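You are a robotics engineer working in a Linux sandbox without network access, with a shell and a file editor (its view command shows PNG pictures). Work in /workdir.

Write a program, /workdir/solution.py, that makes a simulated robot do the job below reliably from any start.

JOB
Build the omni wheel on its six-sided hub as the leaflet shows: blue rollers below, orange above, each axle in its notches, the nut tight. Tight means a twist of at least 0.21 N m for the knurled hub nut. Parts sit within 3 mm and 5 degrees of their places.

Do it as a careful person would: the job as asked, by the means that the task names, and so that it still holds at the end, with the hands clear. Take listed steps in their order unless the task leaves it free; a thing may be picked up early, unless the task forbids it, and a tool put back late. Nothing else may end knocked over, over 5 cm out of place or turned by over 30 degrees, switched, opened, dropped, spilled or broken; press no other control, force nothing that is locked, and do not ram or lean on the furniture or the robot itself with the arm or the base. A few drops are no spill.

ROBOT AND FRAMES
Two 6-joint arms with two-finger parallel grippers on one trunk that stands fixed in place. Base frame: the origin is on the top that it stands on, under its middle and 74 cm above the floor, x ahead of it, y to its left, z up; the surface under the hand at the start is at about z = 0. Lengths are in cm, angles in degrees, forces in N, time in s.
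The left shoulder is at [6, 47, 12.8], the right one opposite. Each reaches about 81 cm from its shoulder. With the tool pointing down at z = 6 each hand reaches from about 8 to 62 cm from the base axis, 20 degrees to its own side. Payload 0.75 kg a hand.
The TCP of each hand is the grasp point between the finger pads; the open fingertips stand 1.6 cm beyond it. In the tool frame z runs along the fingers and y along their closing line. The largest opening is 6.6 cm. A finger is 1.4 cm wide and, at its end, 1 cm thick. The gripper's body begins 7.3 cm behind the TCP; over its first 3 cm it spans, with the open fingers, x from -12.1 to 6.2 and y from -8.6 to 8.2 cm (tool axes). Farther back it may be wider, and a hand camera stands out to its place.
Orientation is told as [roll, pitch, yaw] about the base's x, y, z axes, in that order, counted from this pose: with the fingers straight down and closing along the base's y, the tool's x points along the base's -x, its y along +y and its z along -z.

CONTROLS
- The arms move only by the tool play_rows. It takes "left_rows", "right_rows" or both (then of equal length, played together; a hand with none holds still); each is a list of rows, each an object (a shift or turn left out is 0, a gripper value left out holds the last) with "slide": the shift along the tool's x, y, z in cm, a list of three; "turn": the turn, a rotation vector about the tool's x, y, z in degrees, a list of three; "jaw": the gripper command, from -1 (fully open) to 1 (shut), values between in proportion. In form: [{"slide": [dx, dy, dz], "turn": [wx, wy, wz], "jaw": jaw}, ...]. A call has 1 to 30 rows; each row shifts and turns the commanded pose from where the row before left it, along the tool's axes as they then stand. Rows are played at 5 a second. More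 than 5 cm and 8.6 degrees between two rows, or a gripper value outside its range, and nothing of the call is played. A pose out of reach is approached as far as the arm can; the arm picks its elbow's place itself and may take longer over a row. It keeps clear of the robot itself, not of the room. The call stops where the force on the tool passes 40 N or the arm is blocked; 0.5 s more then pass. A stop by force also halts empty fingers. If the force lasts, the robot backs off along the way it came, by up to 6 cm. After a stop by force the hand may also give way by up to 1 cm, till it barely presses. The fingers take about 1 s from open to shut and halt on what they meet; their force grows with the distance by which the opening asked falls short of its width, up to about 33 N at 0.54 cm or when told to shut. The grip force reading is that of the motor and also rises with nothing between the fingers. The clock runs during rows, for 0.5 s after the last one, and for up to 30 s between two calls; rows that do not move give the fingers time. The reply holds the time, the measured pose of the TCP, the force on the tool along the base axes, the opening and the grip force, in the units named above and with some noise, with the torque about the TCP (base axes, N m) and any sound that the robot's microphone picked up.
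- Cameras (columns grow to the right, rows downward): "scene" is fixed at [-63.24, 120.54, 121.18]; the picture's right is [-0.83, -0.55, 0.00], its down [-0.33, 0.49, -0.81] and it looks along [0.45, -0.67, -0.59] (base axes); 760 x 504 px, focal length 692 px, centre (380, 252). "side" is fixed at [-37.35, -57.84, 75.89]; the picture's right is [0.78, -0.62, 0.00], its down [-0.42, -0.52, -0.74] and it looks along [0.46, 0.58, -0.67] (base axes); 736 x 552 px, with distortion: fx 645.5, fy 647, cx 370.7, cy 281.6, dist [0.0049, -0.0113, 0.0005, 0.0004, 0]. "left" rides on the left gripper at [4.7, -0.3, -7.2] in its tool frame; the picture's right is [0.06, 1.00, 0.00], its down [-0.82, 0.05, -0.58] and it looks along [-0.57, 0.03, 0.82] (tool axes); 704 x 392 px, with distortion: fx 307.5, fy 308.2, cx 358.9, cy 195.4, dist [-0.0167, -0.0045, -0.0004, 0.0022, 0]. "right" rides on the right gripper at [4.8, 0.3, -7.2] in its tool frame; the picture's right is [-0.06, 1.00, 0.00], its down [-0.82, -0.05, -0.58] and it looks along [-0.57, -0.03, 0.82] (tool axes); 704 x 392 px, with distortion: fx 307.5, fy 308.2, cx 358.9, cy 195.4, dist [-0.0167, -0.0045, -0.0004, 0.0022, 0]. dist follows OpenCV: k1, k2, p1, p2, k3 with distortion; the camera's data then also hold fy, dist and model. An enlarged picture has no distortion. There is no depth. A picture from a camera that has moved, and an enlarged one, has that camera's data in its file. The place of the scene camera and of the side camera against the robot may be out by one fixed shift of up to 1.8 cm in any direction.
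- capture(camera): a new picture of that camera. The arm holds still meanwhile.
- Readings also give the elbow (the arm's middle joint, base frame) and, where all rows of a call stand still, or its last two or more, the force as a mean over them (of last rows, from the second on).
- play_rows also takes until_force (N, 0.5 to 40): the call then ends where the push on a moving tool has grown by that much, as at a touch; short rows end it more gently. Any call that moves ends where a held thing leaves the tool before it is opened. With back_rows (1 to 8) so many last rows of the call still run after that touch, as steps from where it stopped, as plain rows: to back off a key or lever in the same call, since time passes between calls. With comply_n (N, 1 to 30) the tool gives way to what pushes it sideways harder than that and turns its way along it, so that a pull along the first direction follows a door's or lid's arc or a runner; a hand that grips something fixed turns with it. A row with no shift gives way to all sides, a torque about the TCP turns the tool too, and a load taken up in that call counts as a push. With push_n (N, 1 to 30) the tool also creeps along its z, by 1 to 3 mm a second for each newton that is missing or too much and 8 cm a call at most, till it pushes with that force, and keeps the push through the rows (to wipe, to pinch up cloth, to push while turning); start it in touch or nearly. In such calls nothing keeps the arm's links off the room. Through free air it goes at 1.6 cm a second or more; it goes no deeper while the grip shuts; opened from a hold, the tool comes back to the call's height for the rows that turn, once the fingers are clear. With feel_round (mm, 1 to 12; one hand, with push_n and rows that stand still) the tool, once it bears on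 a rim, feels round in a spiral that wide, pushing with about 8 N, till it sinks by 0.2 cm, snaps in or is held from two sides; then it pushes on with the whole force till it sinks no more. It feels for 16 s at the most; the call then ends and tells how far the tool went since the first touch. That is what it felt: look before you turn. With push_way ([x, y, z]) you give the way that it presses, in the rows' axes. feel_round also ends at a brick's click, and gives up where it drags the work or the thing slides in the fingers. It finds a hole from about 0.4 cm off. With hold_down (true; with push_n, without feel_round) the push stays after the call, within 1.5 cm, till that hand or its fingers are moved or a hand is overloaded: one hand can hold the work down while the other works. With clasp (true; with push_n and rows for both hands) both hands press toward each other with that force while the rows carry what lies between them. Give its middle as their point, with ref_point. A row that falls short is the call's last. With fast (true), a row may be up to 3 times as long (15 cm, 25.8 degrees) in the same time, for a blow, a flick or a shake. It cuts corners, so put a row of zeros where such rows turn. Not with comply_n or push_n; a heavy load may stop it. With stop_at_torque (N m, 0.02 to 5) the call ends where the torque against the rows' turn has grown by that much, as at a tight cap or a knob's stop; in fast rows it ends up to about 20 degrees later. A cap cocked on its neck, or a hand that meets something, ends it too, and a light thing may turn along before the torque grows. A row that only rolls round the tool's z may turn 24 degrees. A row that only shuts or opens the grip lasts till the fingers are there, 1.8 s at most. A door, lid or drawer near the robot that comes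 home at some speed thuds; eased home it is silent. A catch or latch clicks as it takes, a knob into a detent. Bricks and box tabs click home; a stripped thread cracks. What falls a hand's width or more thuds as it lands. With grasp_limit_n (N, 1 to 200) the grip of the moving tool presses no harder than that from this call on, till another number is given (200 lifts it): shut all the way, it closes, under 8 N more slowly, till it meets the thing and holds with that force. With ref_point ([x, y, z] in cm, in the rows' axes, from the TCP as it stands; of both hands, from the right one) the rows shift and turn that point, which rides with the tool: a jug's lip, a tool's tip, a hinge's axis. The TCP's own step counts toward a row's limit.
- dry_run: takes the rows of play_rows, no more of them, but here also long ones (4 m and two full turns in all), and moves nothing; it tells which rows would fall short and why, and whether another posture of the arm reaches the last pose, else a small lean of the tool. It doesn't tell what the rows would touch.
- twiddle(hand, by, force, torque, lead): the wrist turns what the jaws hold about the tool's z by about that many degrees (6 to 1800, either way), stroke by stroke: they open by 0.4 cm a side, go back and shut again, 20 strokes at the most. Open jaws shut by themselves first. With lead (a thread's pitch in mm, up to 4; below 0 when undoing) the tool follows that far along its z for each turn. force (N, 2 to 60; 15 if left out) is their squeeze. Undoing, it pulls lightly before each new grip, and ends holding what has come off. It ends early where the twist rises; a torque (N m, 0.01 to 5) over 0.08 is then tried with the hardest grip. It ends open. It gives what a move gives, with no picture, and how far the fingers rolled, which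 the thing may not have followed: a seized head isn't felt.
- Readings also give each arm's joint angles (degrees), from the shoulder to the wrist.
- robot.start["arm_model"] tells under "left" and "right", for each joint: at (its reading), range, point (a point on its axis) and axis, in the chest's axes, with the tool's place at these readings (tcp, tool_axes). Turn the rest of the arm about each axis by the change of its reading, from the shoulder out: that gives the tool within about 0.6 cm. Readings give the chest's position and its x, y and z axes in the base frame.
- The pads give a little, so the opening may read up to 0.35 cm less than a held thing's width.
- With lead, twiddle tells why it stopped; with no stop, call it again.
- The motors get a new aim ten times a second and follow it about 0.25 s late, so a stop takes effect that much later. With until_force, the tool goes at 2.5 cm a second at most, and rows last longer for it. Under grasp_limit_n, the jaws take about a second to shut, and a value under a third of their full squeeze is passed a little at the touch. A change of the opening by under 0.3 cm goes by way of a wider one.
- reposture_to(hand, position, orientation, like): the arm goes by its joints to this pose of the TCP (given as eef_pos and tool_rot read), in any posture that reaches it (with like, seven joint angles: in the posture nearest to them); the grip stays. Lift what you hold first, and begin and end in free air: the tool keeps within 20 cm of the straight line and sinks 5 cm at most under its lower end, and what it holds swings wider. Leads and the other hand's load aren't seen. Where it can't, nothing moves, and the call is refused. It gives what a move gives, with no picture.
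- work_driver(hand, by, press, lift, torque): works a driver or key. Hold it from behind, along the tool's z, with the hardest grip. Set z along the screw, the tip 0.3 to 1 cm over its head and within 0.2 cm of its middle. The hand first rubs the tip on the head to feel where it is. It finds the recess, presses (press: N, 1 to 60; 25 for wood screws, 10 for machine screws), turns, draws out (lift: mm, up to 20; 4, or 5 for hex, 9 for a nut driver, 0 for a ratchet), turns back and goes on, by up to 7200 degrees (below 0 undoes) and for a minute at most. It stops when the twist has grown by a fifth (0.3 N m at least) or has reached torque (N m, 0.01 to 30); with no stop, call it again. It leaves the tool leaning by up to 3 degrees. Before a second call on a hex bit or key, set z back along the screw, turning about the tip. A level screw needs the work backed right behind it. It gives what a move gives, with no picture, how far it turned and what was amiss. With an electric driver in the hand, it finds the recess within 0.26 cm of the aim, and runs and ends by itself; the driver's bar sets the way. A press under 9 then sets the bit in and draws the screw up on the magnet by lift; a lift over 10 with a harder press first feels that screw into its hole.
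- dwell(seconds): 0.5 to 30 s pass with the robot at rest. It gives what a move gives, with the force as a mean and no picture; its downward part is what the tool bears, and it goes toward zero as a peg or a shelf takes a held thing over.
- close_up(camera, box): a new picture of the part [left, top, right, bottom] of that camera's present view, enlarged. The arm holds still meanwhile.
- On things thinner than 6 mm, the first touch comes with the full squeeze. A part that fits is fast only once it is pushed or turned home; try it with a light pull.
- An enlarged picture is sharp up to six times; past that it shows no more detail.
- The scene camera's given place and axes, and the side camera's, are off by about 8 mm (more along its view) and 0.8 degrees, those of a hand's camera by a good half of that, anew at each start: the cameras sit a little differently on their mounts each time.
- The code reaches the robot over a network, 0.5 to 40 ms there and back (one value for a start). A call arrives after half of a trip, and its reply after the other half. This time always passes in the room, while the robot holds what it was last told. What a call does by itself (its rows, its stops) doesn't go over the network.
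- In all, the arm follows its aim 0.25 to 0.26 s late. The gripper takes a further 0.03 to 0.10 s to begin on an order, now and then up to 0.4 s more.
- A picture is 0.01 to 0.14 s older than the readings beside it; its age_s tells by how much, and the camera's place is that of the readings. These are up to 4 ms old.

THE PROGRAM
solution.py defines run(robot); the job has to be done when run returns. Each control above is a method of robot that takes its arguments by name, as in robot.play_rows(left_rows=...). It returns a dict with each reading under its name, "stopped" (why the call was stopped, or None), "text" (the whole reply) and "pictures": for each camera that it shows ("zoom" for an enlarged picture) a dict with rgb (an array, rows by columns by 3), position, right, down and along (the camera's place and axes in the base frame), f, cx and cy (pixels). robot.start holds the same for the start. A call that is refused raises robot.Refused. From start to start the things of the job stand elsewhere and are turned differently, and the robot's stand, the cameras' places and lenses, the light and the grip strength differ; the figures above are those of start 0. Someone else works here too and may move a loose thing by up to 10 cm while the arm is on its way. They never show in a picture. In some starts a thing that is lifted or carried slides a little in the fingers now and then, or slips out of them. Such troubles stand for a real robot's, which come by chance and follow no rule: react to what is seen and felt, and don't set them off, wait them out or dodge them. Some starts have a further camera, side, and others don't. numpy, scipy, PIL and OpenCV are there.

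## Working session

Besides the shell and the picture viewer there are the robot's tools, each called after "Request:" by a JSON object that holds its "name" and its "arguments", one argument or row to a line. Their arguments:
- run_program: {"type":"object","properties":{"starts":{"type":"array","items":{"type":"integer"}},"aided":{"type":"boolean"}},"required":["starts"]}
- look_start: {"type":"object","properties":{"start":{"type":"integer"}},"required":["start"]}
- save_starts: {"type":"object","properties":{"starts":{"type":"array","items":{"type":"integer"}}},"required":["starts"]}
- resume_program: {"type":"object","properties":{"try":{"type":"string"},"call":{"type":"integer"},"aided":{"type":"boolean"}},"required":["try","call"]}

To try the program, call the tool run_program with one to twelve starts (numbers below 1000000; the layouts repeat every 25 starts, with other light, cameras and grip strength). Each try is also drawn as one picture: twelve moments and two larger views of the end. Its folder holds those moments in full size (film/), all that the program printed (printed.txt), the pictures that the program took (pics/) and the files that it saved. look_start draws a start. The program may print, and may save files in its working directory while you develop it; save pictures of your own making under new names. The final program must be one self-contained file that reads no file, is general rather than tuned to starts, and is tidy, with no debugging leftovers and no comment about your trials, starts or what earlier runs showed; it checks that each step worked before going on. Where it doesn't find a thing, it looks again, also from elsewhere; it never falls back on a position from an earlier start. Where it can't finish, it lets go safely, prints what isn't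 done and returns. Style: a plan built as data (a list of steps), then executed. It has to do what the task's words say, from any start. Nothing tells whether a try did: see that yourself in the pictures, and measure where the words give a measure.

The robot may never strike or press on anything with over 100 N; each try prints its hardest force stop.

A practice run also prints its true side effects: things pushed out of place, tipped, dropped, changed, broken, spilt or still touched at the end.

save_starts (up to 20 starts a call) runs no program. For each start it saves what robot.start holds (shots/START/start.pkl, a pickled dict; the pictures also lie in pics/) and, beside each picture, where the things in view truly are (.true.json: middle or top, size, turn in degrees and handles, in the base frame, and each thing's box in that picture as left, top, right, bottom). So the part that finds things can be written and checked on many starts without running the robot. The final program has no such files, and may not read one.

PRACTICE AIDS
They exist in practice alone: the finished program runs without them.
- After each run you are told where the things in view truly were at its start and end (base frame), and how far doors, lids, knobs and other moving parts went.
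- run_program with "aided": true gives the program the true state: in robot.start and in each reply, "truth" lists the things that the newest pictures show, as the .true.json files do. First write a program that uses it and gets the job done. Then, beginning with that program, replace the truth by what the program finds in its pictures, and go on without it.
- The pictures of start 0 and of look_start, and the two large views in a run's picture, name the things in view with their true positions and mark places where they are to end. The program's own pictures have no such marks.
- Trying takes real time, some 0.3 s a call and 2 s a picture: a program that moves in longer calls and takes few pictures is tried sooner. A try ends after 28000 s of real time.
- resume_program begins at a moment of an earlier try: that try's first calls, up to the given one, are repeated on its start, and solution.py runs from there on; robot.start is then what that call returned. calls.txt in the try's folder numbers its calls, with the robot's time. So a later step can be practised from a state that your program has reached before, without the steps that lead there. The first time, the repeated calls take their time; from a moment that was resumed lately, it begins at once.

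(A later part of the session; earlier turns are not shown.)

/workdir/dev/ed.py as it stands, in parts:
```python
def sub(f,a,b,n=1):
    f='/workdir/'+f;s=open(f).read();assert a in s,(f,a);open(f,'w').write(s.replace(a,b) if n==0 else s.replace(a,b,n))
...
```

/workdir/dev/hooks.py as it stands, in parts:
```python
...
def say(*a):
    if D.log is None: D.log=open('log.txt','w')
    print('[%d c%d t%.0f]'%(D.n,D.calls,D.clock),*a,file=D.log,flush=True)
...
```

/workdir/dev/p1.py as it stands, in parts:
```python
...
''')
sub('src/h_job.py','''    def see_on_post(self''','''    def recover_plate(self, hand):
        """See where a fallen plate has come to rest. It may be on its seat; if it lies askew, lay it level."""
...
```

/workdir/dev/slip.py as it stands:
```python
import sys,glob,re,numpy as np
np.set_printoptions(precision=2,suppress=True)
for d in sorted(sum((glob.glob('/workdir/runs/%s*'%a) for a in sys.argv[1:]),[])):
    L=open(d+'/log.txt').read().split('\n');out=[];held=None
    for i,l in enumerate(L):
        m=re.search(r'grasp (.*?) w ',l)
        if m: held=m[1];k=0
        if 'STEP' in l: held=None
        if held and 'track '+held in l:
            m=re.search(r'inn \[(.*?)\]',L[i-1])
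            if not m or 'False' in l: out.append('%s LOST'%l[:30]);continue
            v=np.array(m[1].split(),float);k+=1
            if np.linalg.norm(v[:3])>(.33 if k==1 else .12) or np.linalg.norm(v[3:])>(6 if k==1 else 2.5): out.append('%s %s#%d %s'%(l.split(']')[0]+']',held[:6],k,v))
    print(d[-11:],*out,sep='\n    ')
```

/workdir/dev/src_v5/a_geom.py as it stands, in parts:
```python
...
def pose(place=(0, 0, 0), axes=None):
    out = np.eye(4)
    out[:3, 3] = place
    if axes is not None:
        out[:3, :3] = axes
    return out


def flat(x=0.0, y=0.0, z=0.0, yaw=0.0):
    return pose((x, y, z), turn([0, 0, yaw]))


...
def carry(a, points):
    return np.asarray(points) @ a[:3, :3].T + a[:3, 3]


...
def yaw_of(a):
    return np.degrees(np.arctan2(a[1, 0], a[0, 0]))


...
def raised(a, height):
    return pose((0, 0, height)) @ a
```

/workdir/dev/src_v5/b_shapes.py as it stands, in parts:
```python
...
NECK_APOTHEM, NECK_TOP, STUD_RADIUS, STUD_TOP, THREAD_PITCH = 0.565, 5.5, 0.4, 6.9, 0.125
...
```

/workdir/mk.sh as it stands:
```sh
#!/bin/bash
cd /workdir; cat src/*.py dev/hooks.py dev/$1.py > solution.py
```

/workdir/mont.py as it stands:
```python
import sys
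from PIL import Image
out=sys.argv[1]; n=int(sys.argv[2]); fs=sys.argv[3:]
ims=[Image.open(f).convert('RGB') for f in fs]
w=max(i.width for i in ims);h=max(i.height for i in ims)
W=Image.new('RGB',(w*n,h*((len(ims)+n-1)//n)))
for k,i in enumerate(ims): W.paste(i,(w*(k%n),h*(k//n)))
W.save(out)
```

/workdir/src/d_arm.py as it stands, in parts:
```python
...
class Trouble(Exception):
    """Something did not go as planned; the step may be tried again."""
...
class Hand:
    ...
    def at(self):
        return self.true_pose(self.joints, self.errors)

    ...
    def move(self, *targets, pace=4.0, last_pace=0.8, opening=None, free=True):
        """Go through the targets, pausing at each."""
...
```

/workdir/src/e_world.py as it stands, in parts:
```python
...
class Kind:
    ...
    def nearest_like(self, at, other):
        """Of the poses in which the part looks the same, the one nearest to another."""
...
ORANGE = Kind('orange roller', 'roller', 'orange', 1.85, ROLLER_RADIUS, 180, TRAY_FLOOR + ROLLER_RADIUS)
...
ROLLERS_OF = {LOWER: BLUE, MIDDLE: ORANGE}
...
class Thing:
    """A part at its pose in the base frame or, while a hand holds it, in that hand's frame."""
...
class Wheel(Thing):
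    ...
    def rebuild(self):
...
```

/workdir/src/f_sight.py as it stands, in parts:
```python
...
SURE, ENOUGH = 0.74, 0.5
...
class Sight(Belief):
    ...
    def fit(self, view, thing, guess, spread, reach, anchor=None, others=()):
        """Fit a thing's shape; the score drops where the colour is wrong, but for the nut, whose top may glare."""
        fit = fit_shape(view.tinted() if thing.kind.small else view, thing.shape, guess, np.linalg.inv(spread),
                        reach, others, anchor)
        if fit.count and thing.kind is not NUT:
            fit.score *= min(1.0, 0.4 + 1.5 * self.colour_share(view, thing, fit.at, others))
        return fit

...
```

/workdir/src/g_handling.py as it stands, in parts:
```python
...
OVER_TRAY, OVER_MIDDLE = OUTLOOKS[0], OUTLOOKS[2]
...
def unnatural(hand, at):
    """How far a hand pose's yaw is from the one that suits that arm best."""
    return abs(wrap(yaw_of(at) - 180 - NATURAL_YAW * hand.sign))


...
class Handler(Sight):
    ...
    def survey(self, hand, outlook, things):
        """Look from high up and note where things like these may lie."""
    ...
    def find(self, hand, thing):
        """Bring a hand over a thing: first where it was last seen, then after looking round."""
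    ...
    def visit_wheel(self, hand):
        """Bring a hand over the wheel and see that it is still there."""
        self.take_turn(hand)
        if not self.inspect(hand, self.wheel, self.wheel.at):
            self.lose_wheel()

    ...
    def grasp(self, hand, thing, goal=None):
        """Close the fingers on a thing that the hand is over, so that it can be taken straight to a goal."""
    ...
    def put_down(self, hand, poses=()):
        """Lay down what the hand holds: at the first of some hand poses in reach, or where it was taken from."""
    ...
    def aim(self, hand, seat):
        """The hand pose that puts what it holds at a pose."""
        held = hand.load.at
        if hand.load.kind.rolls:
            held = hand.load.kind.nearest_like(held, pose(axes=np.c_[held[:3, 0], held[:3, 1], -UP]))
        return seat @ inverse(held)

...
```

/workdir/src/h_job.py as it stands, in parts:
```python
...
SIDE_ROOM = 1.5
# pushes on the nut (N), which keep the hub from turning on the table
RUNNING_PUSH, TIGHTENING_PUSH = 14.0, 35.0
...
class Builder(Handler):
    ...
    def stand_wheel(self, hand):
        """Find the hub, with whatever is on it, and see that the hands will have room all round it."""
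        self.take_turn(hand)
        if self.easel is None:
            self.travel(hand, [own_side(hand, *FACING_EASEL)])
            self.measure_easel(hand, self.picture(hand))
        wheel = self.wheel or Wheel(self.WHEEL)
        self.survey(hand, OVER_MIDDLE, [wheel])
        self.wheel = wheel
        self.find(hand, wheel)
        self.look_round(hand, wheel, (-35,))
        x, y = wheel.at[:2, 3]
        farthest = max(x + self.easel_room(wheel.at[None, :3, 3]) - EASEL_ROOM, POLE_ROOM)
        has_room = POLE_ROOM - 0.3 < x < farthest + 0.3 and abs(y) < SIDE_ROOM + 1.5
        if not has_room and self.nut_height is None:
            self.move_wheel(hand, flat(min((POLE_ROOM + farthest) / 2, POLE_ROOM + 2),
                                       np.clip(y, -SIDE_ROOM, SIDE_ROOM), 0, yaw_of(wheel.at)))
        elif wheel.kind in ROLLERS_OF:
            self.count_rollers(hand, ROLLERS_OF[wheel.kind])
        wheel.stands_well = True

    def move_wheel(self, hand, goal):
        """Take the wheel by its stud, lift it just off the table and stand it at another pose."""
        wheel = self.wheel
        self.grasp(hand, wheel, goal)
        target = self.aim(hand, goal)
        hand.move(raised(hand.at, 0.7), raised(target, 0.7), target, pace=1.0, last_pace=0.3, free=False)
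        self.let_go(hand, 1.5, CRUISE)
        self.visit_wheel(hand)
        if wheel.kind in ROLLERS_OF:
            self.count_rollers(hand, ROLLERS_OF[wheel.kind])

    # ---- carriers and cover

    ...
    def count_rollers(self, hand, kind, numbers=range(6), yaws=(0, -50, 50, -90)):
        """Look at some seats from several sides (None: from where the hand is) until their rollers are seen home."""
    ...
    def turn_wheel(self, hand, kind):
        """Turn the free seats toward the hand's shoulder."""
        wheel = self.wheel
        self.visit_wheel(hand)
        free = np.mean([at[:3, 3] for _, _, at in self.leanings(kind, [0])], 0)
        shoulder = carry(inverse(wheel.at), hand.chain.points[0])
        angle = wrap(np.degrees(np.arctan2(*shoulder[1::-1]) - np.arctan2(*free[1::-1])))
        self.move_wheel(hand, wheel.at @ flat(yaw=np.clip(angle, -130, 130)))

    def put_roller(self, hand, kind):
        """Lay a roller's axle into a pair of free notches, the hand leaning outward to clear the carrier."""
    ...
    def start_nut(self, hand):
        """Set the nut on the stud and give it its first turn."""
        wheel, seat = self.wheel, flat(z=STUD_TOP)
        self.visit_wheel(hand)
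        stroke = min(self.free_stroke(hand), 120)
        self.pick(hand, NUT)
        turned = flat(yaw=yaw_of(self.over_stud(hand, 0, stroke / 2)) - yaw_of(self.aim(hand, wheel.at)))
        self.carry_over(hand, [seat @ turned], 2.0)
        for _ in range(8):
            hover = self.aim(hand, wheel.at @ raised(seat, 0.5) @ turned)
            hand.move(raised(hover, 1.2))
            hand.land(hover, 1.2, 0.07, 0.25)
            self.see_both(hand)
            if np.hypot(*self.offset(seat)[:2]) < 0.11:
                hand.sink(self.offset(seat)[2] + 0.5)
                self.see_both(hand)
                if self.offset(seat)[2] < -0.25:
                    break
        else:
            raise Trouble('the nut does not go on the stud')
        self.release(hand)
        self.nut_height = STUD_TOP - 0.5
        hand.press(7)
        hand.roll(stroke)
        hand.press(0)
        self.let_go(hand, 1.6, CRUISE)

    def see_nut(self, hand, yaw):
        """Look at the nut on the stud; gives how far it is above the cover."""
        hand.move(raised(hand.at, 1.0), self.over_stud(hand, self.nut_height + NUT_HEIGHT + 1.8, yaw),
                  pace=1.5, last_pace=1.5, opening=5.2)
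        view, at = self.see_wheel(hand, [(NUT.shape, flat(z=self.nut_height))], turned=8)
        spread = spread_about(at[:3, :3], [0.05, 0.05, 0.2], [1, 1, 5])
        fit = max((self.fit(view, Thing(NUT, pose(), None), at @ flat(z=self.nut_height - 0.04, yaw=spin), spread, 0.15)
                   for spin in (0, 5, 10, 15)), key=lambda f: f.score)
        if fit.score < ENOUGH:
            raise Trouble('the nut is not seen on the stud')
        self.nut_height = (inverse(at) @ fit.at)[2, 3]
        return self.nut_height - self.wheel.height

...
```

View /workdir/v/m.png

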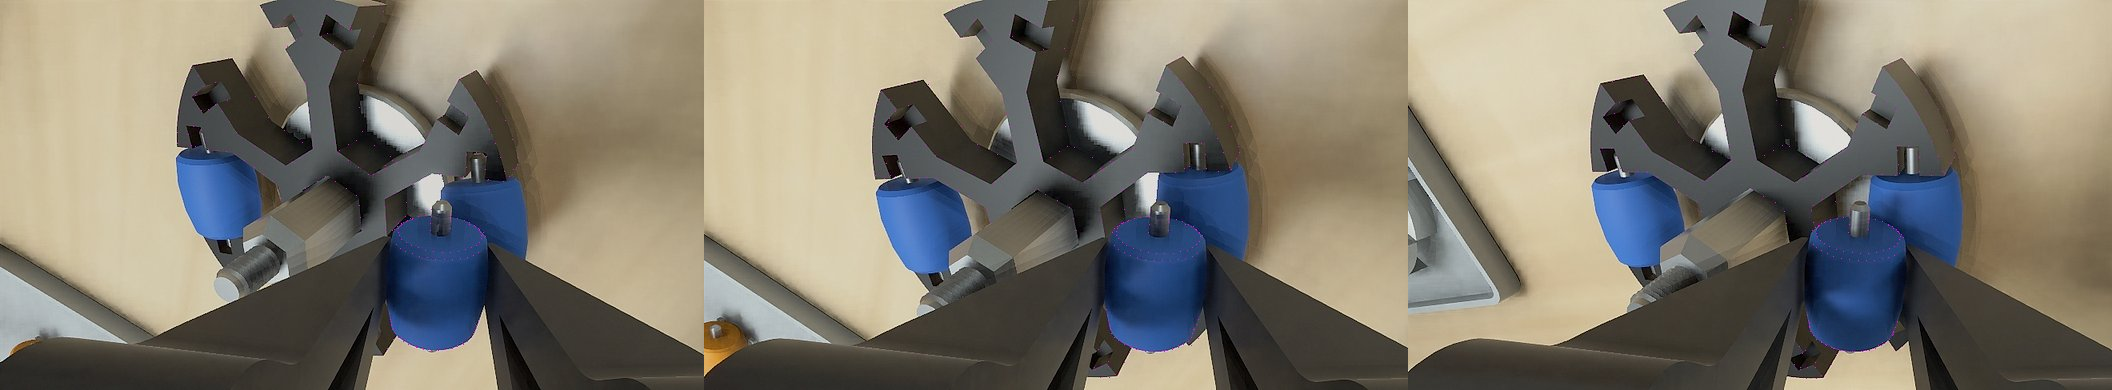

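```bash
cd /workdir && cat > dev/p5.py <<'EOF'
from ed import *
sub('src/h_job.py',"""        elif wheel.kind in ROLLERS_OF:
            self.count_rollers(hand, ROLLERS_OF[wheel.kind])
        wheel.stands_well = True
""","""        if wheel.kind in ROLLERS_OF:
            self.count_rollers(hand, ROLLERS_OF[wheel.kind])
            self.survey(hand, OVER_MIDDLE, [Thing(ROLLERS_OF[wheel.kind], pose(), None)])
        wheel.stands_well = True
""")
sub('src/h_job.py',"""        self.visit_wheel(hand)
        if wheel.kind in ROLLERS_OF:
            self.count_rollers(hand, ROLLERS_OF[wheel.kind])

    # ---- carriers""","""        self.visit_wheel(hand)

    # ---- carriers""")
sub('src/h_job.py',"""np.clip(angle, -130, 130)))
""","""np.clip(angle, -130, 130)))
        self.count_rollers(hand, kind)
""")
sub('src/h_job.py',"""        if fit.score < ENOUGH:
            raise Trouble('the nut is not seen""","""        if fit.score < ENOUGH:
            if self.nut_height > NUT_RESTING - THREAD_PITCH:
                self.nut_height = None
            raise Trouble('the nut is not seen""")
sub('src/h_job.py',"self.nut_height = STUD_TOP - 0.5","self.nut_height = NUT_RESTING")
sub('src/h_job.py',"# pushes on the nut","# height at which the nut rests on the stud before its thread takes\nNUT_RESTING = STUD_TOP - 0.5\n# pushes on the nut")
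sub('src/h_job.py','''"""Find the hub, with whatever is on it, and see that the hands will have room all round it."""''','''"""Find the hub, with whatever is on it or lies by it, and see that the hands will have room all round."""''')
EOF
cd dev && python p5.py && cd .. && ./mk.sh full && python dev/lint.py | grep -v "unused local"; awk 'length>120' src/*.py
```

```text
1960 lines
```

Request:
{"name": "run_program", "arguments": {
  "starts": [73,98,123,48],
  "aided": true
}}

```text
start 73: the program ran to its end; ended at 899 s after 783 calls; force stops 0; side effects: none; picture: runs/048_start73/film.png
truly, at the start (base frame, cm): six-sided hub middle [18.0, 0.0, 3.5], turned -64.0 degrees; lower carrier middle [19.5, 16.2, 1.2], turned -90.0 degrees; middle carrier middle [14.9, -17.3, 1.6], turned -86.0 degrees; star cover middle [15.7, -29.9, 0.8], turned -86.0 degrees; blue roller middle [6.0, 29.0, 1.5], turned -90.0 degrees; blue roller middle [5.9, 22.0, 1.5], turned -90.0 degrees; blue roller middle [5.9, 15.0, 1.5], turned -90.0 degrees; blue roller middle [10.8, 29.0, 1.5], turned -90.0 degrees; blue roller middle [10.7, 22.0, 1.5], turned -90.0 degrees; blue roller middle [10.7, 15.0, 1.5], turned -90.0 degrees; orange roller middle [1.3, -17.5, 1.5], turned -86.0 degrees; orange roller middle [1.7, -24.5, 1.5], turned -86.0 degrees; orange roller middle [2.1, -31.5, 1.5], turned -86.0 degrees; orange roller middle [6.0, -17.2, 1.5], turned -86.0 degrees; orange roller middle [6.5, -24.2, 1.5], turned -86.0 degrees; orange roller middle [6.9, -31.1, 1.5], turned -86.0 degrees
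truly, at the end (base frame, cm): six-sided hub middle [17.7, 0.4, 3.5], turned 56.0 degrees; lower carrier middle [17.7, 0.4, 1.6], turned -5.0 degrees; middle carrier middle [17.7, 0.4, 3.6], turned 55.0 degrees; star cover middle [17.7, 0.4, 5.3], turned -124.0 degrees; blue roller middle [20.0, 3.7, 2.0], turned -35.0 degrees; blue roller middle [13.7, 0.7, 2.0], turned -95.0 degrees; blue roller middle [21.6, 0.1, 2.0], turned 85.0 degrees; blue roller middle [16.0, 4.0, 2.0], turned 25.0 degrees; blue roller middle [15.5, -2.9, 2.0], turned -35.0 degrees; blue roller middle [19.4, -3.2, 2.0], turned 25.0 degrees; orange roller middle [17.3, -3.6, 4.4], turned -5.0 degrees; orange roller middle [14.0, -1.2, 4.4], turned -65.0 degrees; orange roller middle [18.0, 4.4, 4.4], turned -5.0 degrees; orange roller middle [14.4, 2.6, 4.4], turned 55.0 degrees; orange roller middle [21.3, 2.1, 4.4], turned 115.0 degrees; orange roller middle [20.9, -1.9, 4.4], turned 55.0 degrees
The wheel is built and its nut is tight.

start 98: the program ran to its end; ended at 878 s after 765 calls; force stops 0; side effects: none; picture: runs/048_start98/film.png
truly, at the start (base frame, cm): six-sided hub middle [18.0, 0.0, 3.5], turned -64.0 degrees; lower carrier middle [19.5, 16.2, 1.2], turned -90.0 degrees; middle carrier middle [14.9, -17.3, 1.6], turned -86.0 degrees; star cover middle [15.7, -29.9, 0.8], turned -86.0 degrees; blue roller middle [6.0, 29.0, 1.5], turned -90.0 degrees; blue roller middle [5.9, 22.0, 1.5], turned -90.0 degrees; blue roller middle [5.9, 15.0, 1.5], turned -90.0 degrees; blue roller middle [10.8, 29.0, 1.5], turned -90.0 degrees; blue roller middle [10.7, 22.0, 1.5], turned -90.0 degrees; blue roller middle [10.7, 15.0, 1.5], turned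 -90.0 degrees; orange roller middle [1.3, -17.5, 1.5], turned -86.0 degrees; orange roller middle [1.7, -24.5, 1.5], turned -86.0 degrees; orange roller middle [2.1, -31.5, 1.5], turned -86.0 degrees; orange roller middle [6.0, -17.2, 1.5], turned -86.0 degrees; orange roller middle [6.5, -24.2, 1.5], turned -86.0 degrees; orange roller middle [6.9, -31.1, 1.5], turned -86.0 degrees
truly, at the end (base frame, cm): six-sided hub middle [17.9, -0.1, 3.5], turned 42.0 degrees; lower carrier middle [17.9, -0.1, 1.6], turned -18.0 degrees; middle carrier middle [17.8, 0.0, 3.6], turned 42.0 degrees; star cover middle [17.8, -0.1, 5.3], turned -138.0 degrees; blue roller middle [14.1, 1.1, 2.0], turned -108.0 degrees; blue roller middle [17.1, 3.8, 2.0], turned 12.0 degrees; blue roller middle [18.7, -4.0, 2.0], turned 13.0 degrees; blue roller middle [20.9, 2.5, 2.0], turned -48.0 degrees; blue roller middle [14.9, -2.7, 2.0], turned -48.0 degrees; blue roller middle [21.7, -1.3, 2.0], turned 72.0 degrees; orange roller middle [21.7, 0.8, 4.4], turned 102.0 degrees; orange roller middle [13.9, -0.8, 4.4], turned -78.0 degrees; orange roller middle [16.5, -3.8, 4.4], turned -18.0 degrees; orange roller middle [20.5, -3.0, 4.4], turned 42.0 degrees; orange roller middle [19.0, 3.7, 4.4], turned -18.0 degrees; orange roller middle [15.1, 2.9, 4.4], turned 42.0 degrees
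The wheel is built and its nut is tight.

start 123: the program ran to its end; ended at 818 s after 717 calls; force stops 0; side effects: none; picture: runs/048_start123/film.png
truly, at the start (base frame, cm): six-sided hub middle [18.0, 0.0, 3.5], turned -64.0 degrees; lower carrier middle [19.5, 16.2, 1.2], turned -90.0 degrees; middle carrier middle [14.9, -17.3, 1.6], turned -86.0 degrees; star cover middle [15.7, -29.9, 0.8], turned -86.0 degrees; blue roller middle [6.0, 29.0, 1.5], turned -90.0 degrees; blue roller middle [5.9, 22.0, 1.5], turned -90.0 degrees; blue roller middle [5.9, 15.0, 1.5], turned -90.0 degrees; blue roller middle [10.8, 29.0, 1.5], turned -90.0 degrees; blue roller middle [10.7, 22.0, 1.5], turned -90.0 degrees; blue roller middle [10.7, 15.0, 1.5], turned -90.0 degrees; orange roller middle [1.3, -17.5, 1.5], turned -86.0 degrees; orange roller middle [1.7, -24.5, 1.5], turned -86.0 degrees; orange roller middle [2.1, -31.5, 1.5], turned -86.0 degrees; orange roller middle [6.0, -17.2, 1.5], turned -86.0 degrees; orange roller middle [6.5, -24.2, 1.5], turned -86.0 degrees; orange roller middle [6.9, -31.1, 1.5], turned -86.0 degrees
truly, at the end (base frame, cm): six-sided hub middle [18.1, 0.0, 3.5], turned -71.0 degrees; lower carrier middle [18.1, 0.0, 1.6], turned -130.0 degrees; middle carrier middle [18.1, 0.0, 3.6], turned -71.0 degrees; star cover middle [18.1, 0.0, 5.3], turned -71.0 degrees; blue roller middle [20.6, 3.1, 2.0], turned 140.0 degrees; blue roller middle [22.0, -0.6, 2.0], turned -100.0 degrees; blue roller middle [14.1, 0.7, 2.0], turned -100.0 degrees; blue roller middle [19.5, -3.7, 2.0], turned -160.0 degrees; blue roller middle [16.7, 3.8, 2.0], turned -159.0 degrees; blue roller middle [15.5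, -3.0, 2.0], turned -39.0 degrees; orange roller middle [15.0, 2.6, 4.4], turned -130.0 degrees; orange roller middle [18.8, 3.9, 4.4], turned -11.0 degrees; orange roller middle [21.1, -2.6, 4.4], turned -131.0 degrees; orange roller middle [21.8, 1.3, 4.4], turned -71.0 degrees; orange roller middle [17.3, -3.9, 4.4], turned -11.0 degrees; orange roller middle [14.3, -1.3, 4.4], turned -70.0 degrees
The wheel is built and its nut is tight.

start 48: the program ran to its end; ended at 949 s after 827 calls; force stops 0; side effects: none; picture: runs/048_start48/film.png
truly, at the start (base frame, cm): six-sided hub middle [18.0, 0.0, 3.5], turned -64.0 degrees; lower carrier middle [19.5, 16.2, 1.2], turned -90.0 degrees; middle carrier middle [14.9, -17.3, 1.6], turned -86.0 degrees; star cover middle [15.7, -29.9, 0.8], turned -86.0 degrees; blue roller middle [6.0, 29.0, 1.5], turned -90.0 degrees; blue roller middle [5.9, 22.0, 1.5], turned -90.0 degrees; blue roller middle [5.9, 15.0, 1.5], turned -90.0 degrees; blue roller middle [10.8, 29.0, 1.5], turned -90.0 degrees; blue roller middle [10.7, 22.0, 1.5], turned -90.0 degrees; blue roller middle [10.7, 15.0, 1.5], turned -90.0 degrees; orange roller middle [1.3, -17.5, 1.5], turned -86.0 degrees; orange roller middle [1.7, -24.5, 1.5], turned -86.0 degrees; orange roller middle [2.1, -31.5, 1.5], turned -86.0 degrees; orange roller middle [6.0, -17.2, 1.5], turned -86.0 degrees; orange roller middle [6.5, -24.2, 1.5], turned -86.0 degrees; orange roller middle [6.9, -31.1, 1.5], turned -86.0 degrees
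truly, at the end (base frame, cm): six-sided hub middle [18.1, 0.0, 3.5], turned -101.0 degrees; lower carrier middle [18.2, 0.1, 1.6], turned -160.0 degrees; middle carrier middle [18.1, 0.0, 3.6], turned -100.0 degrees; star cover middle [18.1, 0.1, 5.3], turned -100.0 degrees; blue roller middle [17.5, -3.8, 2.0], turned 170.0 degrees; blue roller middle [21.9, 1.3, 2.0], turned -70.0 degrees; blue roller middle [14.4, -1.3, 2.0], turned -70.0 degrees; blue roller middle [21.2, -2.5, 2.0], turned -130.0 degrees; blue roller middle [18.9, 4.0, 2.0], turned 170.0 degrees; blue roller middle [15.1, 2.6, 2.0], turned -130.0 degrees; orange roller middle [16.7, 3.7, 4.4], turned -160.0 degrees; orange roller middle [20.6, 3.1, 4.4], turned -40.0 degrees; orange roller middle [19.5, -3.7, 4.4], turned -160.0 degrees; orange roller middle [14.2, 0.7, 4.4], turned -100.0 degrees; orange roller middle [15.6, -3.0, 4.4], turned -40.0 degrees; orange roller middle [22.0, -0.7, 4.4], turned -100.0 degrees
lay in blue roller 6: the blue roller is no longer where it was
The wheel is built and its nut is tight.
```

```bash
cd /workdir && c=$(grep "STEP lay in orange roller 5" runs/048_start73/log.txt | head -1 | sed 's/.* c\([0-9]*\) .*/\1/'); f=$(printf "/workdir/runs/048_start73/state%04d.pkl" $c); ls $f; cat > dev/e28.py <<EOF
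RESUME='$f'
_restore=restore
def restore(robot,f):
    b=_restore(robot,f);b.wheel.stands_well=False;b.wheel.rollers[ORANGE]=set();b.wheel.rebuild();b.sightings[ORANGE]=[]
    for h in b.hands: h.command,h.aligned=h.reading,False
    return b
EOF
./mk.sh e28
```

```text
/workdir/runs/048_start73/state0500.pkl
```

Request:
{"name": "resume_program", "arguments": {
  "try": "045_start73",
  "call": 497,
  "aided": true
}}

```text
start 73: the program ran to its end; ended at 871 s after 315 calls; force stops 0; side effects: none; picture: runs/049_start73/film.png
truly, at the start (base frame, cm): six-sided hub middle [18.0, 0.0, 3.5], turned -64.0 degrees; lower carrier middle [19.5, 16.2, 1.2], turned -90.0 degrees; middle carrier middle [14.9, -17.3, 1.6], turned -86.0 degrees; star cover middle [15.7, -29.9, 0.8], turned -86.0 degrees; blue roller middle [6.0, 29.0, 1.5], turned -90.0 degrees; blue roller middle [5.9, 22.0, 1.5], turned -90.0 degrees; blue roller middle [5.9, 15.0, 1.5], turned -90.0 degrees; blue roller middle [10.8, 29.0, 1.5], turned -90.0 degrees; blue roller middle [10.7, 22.0, 1.5], turned -90.0 degrees; blue roller middle [10.7, 15.0, 1.5], turned -90.0 degrees; orange roller middle [1.3, -17.5, 1.5], turned -86.0 degrees; orange roller middle [1.7, -24.5, 1.5], turned -86.0 degrees; orange roller middle [2.1, -31.5, 1.5], turned -86.0 degrees; orange roller middle [6.0, -17.2, 1.5], turned -86.0 degrees; orange roller middle [6.5, -24.2, 1.5], turned -86.0 degrees; orange roller middle [6.9, -31.1, 1.5], turned -86.0 degrees
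truly, at the end (base frame, cm): six-sided hub middle [17.8, 0.1, 3.5], turned -73.0 degrees; lower carrier middle [17.8, 0.1, 1.6], turned -133.0 degrees; middle carrier middle [17.8, 0.1, 3.6], turned -73.0 degrees; star cover middle [17.8, 0.0, 5.3], turned -73.0 degrees; blue roller middle [18.9, -3.7, 2.0], turned -163.0 degrees; blue roller middle [20.5, 3.0, 2.0], turned 137.0 degrees; blue roller middle [15.1, -2.9, 2.0], turned -43.0 degrees; blue roller middle [21.6, -0.8, 2.0], turned -103.0 degrees; blue roller middle [16.6, 3.9, 2.0], turned -163.0 degrees; blue roller middle [13.8, 0.9, 2.0], turned -103.0 degrees; orange roller middle [14.9, 2.8, 4.4], turned -133.0 degrees; orange roller middle [18.7, 4.0, 4.4], turned -13.0 degrees; orange roller middle [20.7, -2.6, 4.4], turned -133.0 degrees; orange roller middle [21.7, 1.2, 4.4], turned -73.0 degrees; orange roller middle [17.0, -3.8, 4.4], turned 167.0 degrees; orange roller middle [14.0, -1.2, 4.4], turned -73.0 degrees
The wheel is built and its nut is tight.
```

```bash
cd /workdir && grep -E "grasp orange|NOTE laid|neighbours" runs/049_start73/log.txt | head -8 | cut -c1-120; for d in runs/04[6-9]_*; do echo $(basename $d) $(sed -n '/STEP tighten/,$p' $d/log.txt | grep -E "NUT left|!!" | sed 's/.*NUT left \([-0-9.]*\) wheel yaw \([-0-9.]*\).*/[\1 \2]/; s/.*stopped in row \([0-9]*\).*grew by \([0-9.]*\).*/STOP r\1 \2/' | cut -c1-90); done; python dev/slip.py 048 2>/dev/null | tail -5
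```

```text
[7 c539 t502]   neighbours 258 tilt 0.2
[8 c555 t508] grasp orange roller w 2.01 in hand [ 0.03  0.   -0.38]
[15 c586 t537]   neighbours 0 tilt 0.2
[16 c592 t544] grasp orange roller w 2.04 in hand [ 0.13  0.   -0.27]
[24 c623 t575]   neighbours 30 tilt 0.1
[30 c659 t616]   neighbours 5 tilt 0.6
046_start10 [0.038 14.4] STOP r7 [0.049 13.6]
046_start11
046_start15 [0.042 42.2] STOP r8 [0.027 40.8]
046_start73 [0.045 57.5] STOP r7 [0.059 52.1]
046_start8
046_start9 [0.020 35.5] STOP r17 [0.014 30.1]
047_start0 [0.075 31.7] [0.060 17.0] STOP r3 [0.074 13.8]
047_start13
047_start18
047_start24
047_start4 [0.027 20.0] STOP r9 [0.031 18.1]
047_start6 [0.020 13.5] STOP r5 [0.027 13.0]
048_start123 [0.024 -9.2] STOP r9 [0.028 -11.5]
048_start48 [0.049 -10.1] [0.040 -37.2] STOP r3 [0.039 -40.7]
048_start73 [0.023 122.4] STOP r11 [0.041 115.5]
048_start98 [0.011 121.5] [0.029 104.3] STOP r3 [0.020 101.5]
049_start73 [0.034 50.5] STOP r7 [0.032 46.0]
048_start48
048_start73
    [75 c379 t381] orange#1 [-0.01  0.02 -0.    6.76 -0.56  0.03]
    [105 c517 t523] orange#1 [-0.    0.1  -0.07  6.72 -0.39 -0.14]
048_start98
```

```bash
cd /workdir && R=runs/049_start73; python mont.py v/m.png 3 $R/p006.jpg $R/p007.jpg $R/p008.jpg; grep -E "^\[(7|8) " $R/log.txt | cut -c1-140
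```

```text
[7 c539 t502]    recognise orange roller  [0.33 0.84] 0.2s
[7 c539 t502]    fit 0.84 n264 inn [-0.    0.   -0.   -0.    0.   -0.01] sd [1.02 0.85 0.65 6.76]
[7 c539 t502] inspect orange roller True [ 19.32 -33.69   1.66] 129.6
[7 c539 t502]   neighbours 258 tilt 0.2
[7 c552 t505]  move r [ 19.3 -33.7   3.6] yaw 130 miss [0.06 0.06 0.03]
[8 c553 t505]    fit 0.86 n260 inn [-0.02 -0.06  0.02  0.41 -0.05 -0.07] sd [0.06 0.05 0.06 1.77]
[8 c553 t505]    track orange roller True [0.86] 0.1s
[8 c554 t507]  move r [ 19.2 -33.8   1.2] yaw 130 miss [ 0.04  0.08 -0.04]
[8 c555 t508] grasp orange roller w 2.01 in hand [ 0.03  0.   -0.38]
[8 c556 t510]  move r [ 19.2 -33.8   3.7] yaw 130 miss [ 0.04  0.01 -0.04]
[8 c559 t514]  move r [18.5 -4.   7.1] yaw 174 miss [ 0.19 -0.02  0.21]
```

View /workdir/v/m.png

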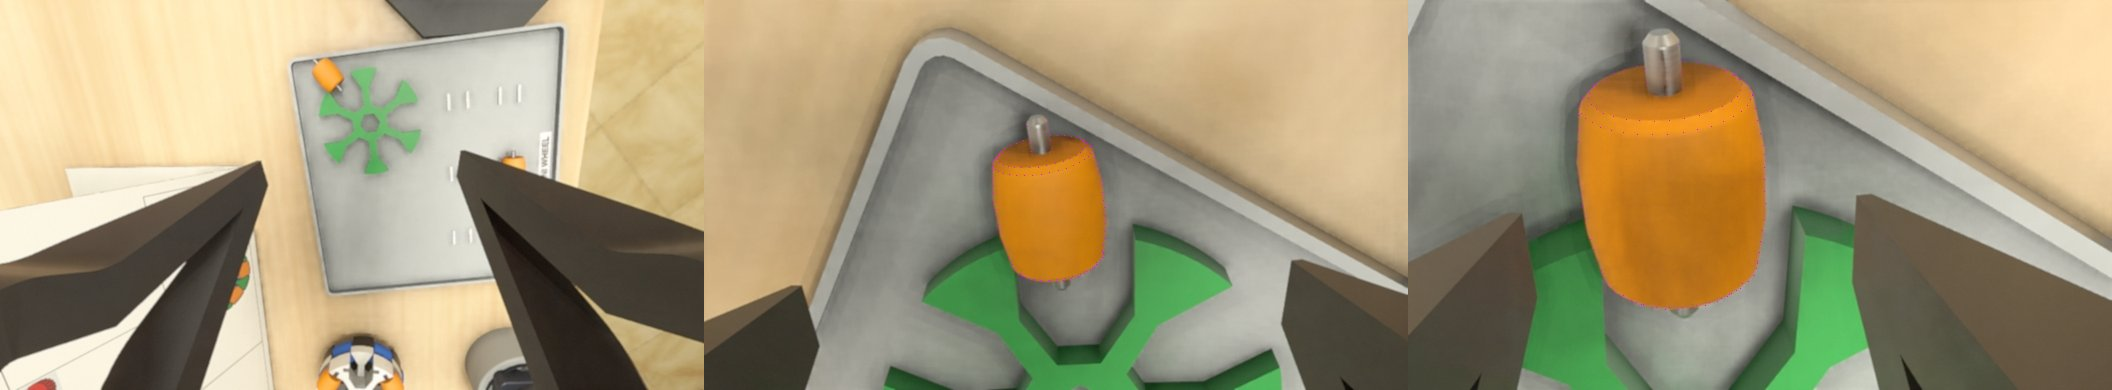

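```bash
cd /workdir && cat > dev/e29.py <<EOF
RESUME='/workdir/runs/048_start73/state0500.pkl'
_restore=restore
def restore(robot,f):
    b=_restore(robot,f);h=b.hands[1]
    a=Thing(ORANGE,pose(),b.PART);b.find(h,a);first=a.at.copy()
    t=b.part=Thing(ORANGE,pose(),b.PART);b.find(h,t)
    t.neighbours=carry(t.at,[[x,s*2,0] for x in np.arange(-.5,.5,.05) for s in(-1,1)])
    b.grasp(h,t);h.move(raised(h.at,3),last_pace=1.2)
    level=ORANGE.nearest_like(first,flat(yaw=yaw_of(first)));side=np.sign(level[0,1])
    b.put_down(h,sorted([b.aim(h,level@flat(0,2.3*side,0,y)) for y in (0,180)],key=lambda at:unnatural(h,at)))
    say('NOTE staged',first[:3,3],t.at[:3,3]);b.sightings[ORANGE]=[]
    return b
EOF
./mk.sh e29
```

```text
(no output)
```

Request:
{"name": "resume_program", "arguments": {
  "try": "048_start73",
  "call": 500,
  "aided": true
}}

```text
start 73: the program ran to its end; ended at 970 s after 356 calls; force stops 0; side effects: none; picture: runs/050_start73/film.png
truly, at the start (base frame, cm): six-sided hub middle [18.0, 0.0, 3.5], turned -64.0 degrees; lower carrier middle [19.5, 16.2, 1.2], turned -90.0 degrees; middle carrier middle [14.9, -17.3, 1.6], turned -86.0 degrees; star cover middle [15.7, -29.9, 0.8], turned -86.0 degrees; blue roller middle [6.0, 29.0, 1.5], turned -90.0 degrees; blue roller middle [5.9, 22.0, 1.5], turned -90.0 degrees; blue roller middle [5.9, 15.0, 1.5], turned -90.0 degrees; blue roller middle [10.8, 29.0, 1.5], turned -90.0 degrees; blue roller middle [10.7, 22.0, 1.5], turned -90.0 degrees; blue roller middle [10.7, 15.0, 1.5], turned -90.0 degrees; orange roller middle [1.3, -17.5, 1.5], turned -86.0 degrees; orange roller middle [1.7, -24.5, 1.5], turned -86.0 degrees; orange roller middle [2.1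, -31.5, 1.5], turned -86.0 degrees; orange roller middle [6.0, -17.2, 1.5], turned -86.0 degrees; orange roller middle [6.5, -24.2, 1.5], turned -86.0 degrees; orange roller middle [6.9, -31.1, 1.5], turned -86.0 degrees
truly, at the end (base frame, cm): six-sided hub middle [17.2, 0.7, 3.5], turned 21.0 degrees; lower carrier middle [17.2, 0.7, 1.6], turned -40.0 degrees; middle carrier middle [17.1, 0.7, 3.6], turned 21.0 degrees; star cover middle [17.1, 0.7, 5.3], turned -159.0 degrees; blue roller middle [20.9, 2.1, 2.0], turned -70.0 degrees; blue roller middle [14.1, 3.3, 2.0], turned -130.0 degrees; blue roller middle [20.2, -1.8, 2.0], turned 50.0 degrees; blue roller middle [17.8, 4.6, 2.0], turned -10.0 degrees; blue roller middle [13.4, -0.6, 2.0], turned -70.0 degrees; blue roller middle [16.5, -3.2, 2.0], turned -10.0 degrees; orange roller middle [14.7, -2.4, 4.4], turned -39.0 degrees; orange roller middle [21.1, 0.1, 4.4], turned 81.0 degrees; orange roller middle [19.6, 3.8, 4.4], turned -39.0 degrees; orange roller middle [15.8, 4.5, 4.4], turned 21.0 degrees; orange roller middle [13.2, 1.4, 4.4], turned -99.0 degrees; orange roller middle [18.6, -3.1, 4.4], turned 21.0 degrees
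The wheel is built and its nut is tight.
```

```bash
cd /workdir && R=runs/050_start73; grep -E "grasp orange|NOTE|neighbours|inspect orange|Trouble" $R/log.txt | head -20 | cut -c1-120; python mont.py v/m.png 3 $R/p00{5,6,7,8,9}.jpg $R/p010.jpg && python -c "
from PIL import Image
im=Image.open('v/m.png');im.resize((im.width*2//3,im.height*2//3)).save('v/m.png')"
```

```text
[1 c505 t504] inspect orange roller True [  6.61 -23.82   1.45] 94.2
[1 c505 t504]   neighbours 23 tilt 6.0
[2 c509 t509] inspect orange roller True [  1.78 -24.17   1.4 ] 94.2
[2 c509 t509]   neighbours 24 tilt 5.7
[3 c515 t522] grasp orange roller w 3.51 in hand [ 0.1   0.   -0.42]
[3 c525 t532] NOTE staged [  6.61 -23.82   1.45] [  8.87 -23.57   1.57]
[5 c535 t539] inspect orange roller True [  8.82 -23.45   1.42] 92.8
[5 c535 t539]   neighbours 156 tilt 0.2
[6 c541 t550] grasp orange roller w 3.48 in hand [-0.02  0.   -0.38]
[6 c551 t561] NOTE laid aside
[7 c555 t563] inspect orange roller True [ 15.   -17.06   1.45] 133.2
[7 c555 t563]   neighbours 0 tilt 0.4
[8 c561 t571] grasp orange roller w 2.04 in hand [-0.03  0.   -0.37]
[13 c580 t592] NOTE move wheel [18.07  0.35] -6.3 -> [18.07  0.35] 123.7
[15 c594 t612] NOTE moved [17.95  0.53 -0.01] 122.9 {'blue roller': {0, 1, 2, 3, 4, 5}, 'orange roller': {0, 2, 3, 4, 5}
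[22 c622 t636] inspect orange roller True [  6.59 -23.91   1.42] 92.4
[22 c622 t636]   neighbours 0 tilt 0.2
[23 c628 t644] grasp orange roller w 2.02 in hand [-0.03  0.   -0.5 ]
[33 c667 t683]   neighbours 32 tilt 0.1
[39 c701 t719]   neighbours 8 tilt 0.4
```

View /workdir/v/m.png

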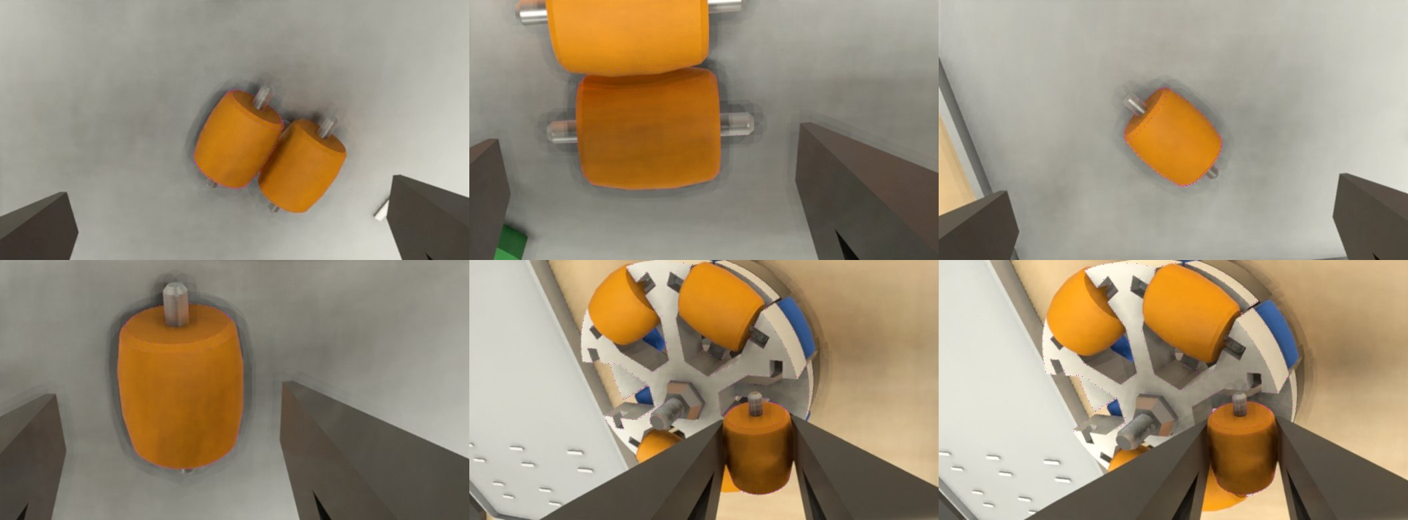

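```bash
cd /workdir && ls && wc -l src/*.py && cat mk.sh && python dev/lint.py | grep -v "unused local"
```

```text
dev
lg.sh
mk.sh
mont.py
pics
runs
shots
solution.py
src
start0
tri.py
v
   72 src/a_geom.py
  219 src/b_shapes.py
  184 src/c_fit.py
  299 src/d_arm.py
  163 src/e_world.py
  221 src/f_sight.py
  386 src/g_handling.py
  339 src/h_job.py
   76 src/i_plan.py
 1959 total
#!/bin/bash
cd /workdir; cat src/*.py dev/hooks.py dev/$1.py > solution.py
1960 lines
```

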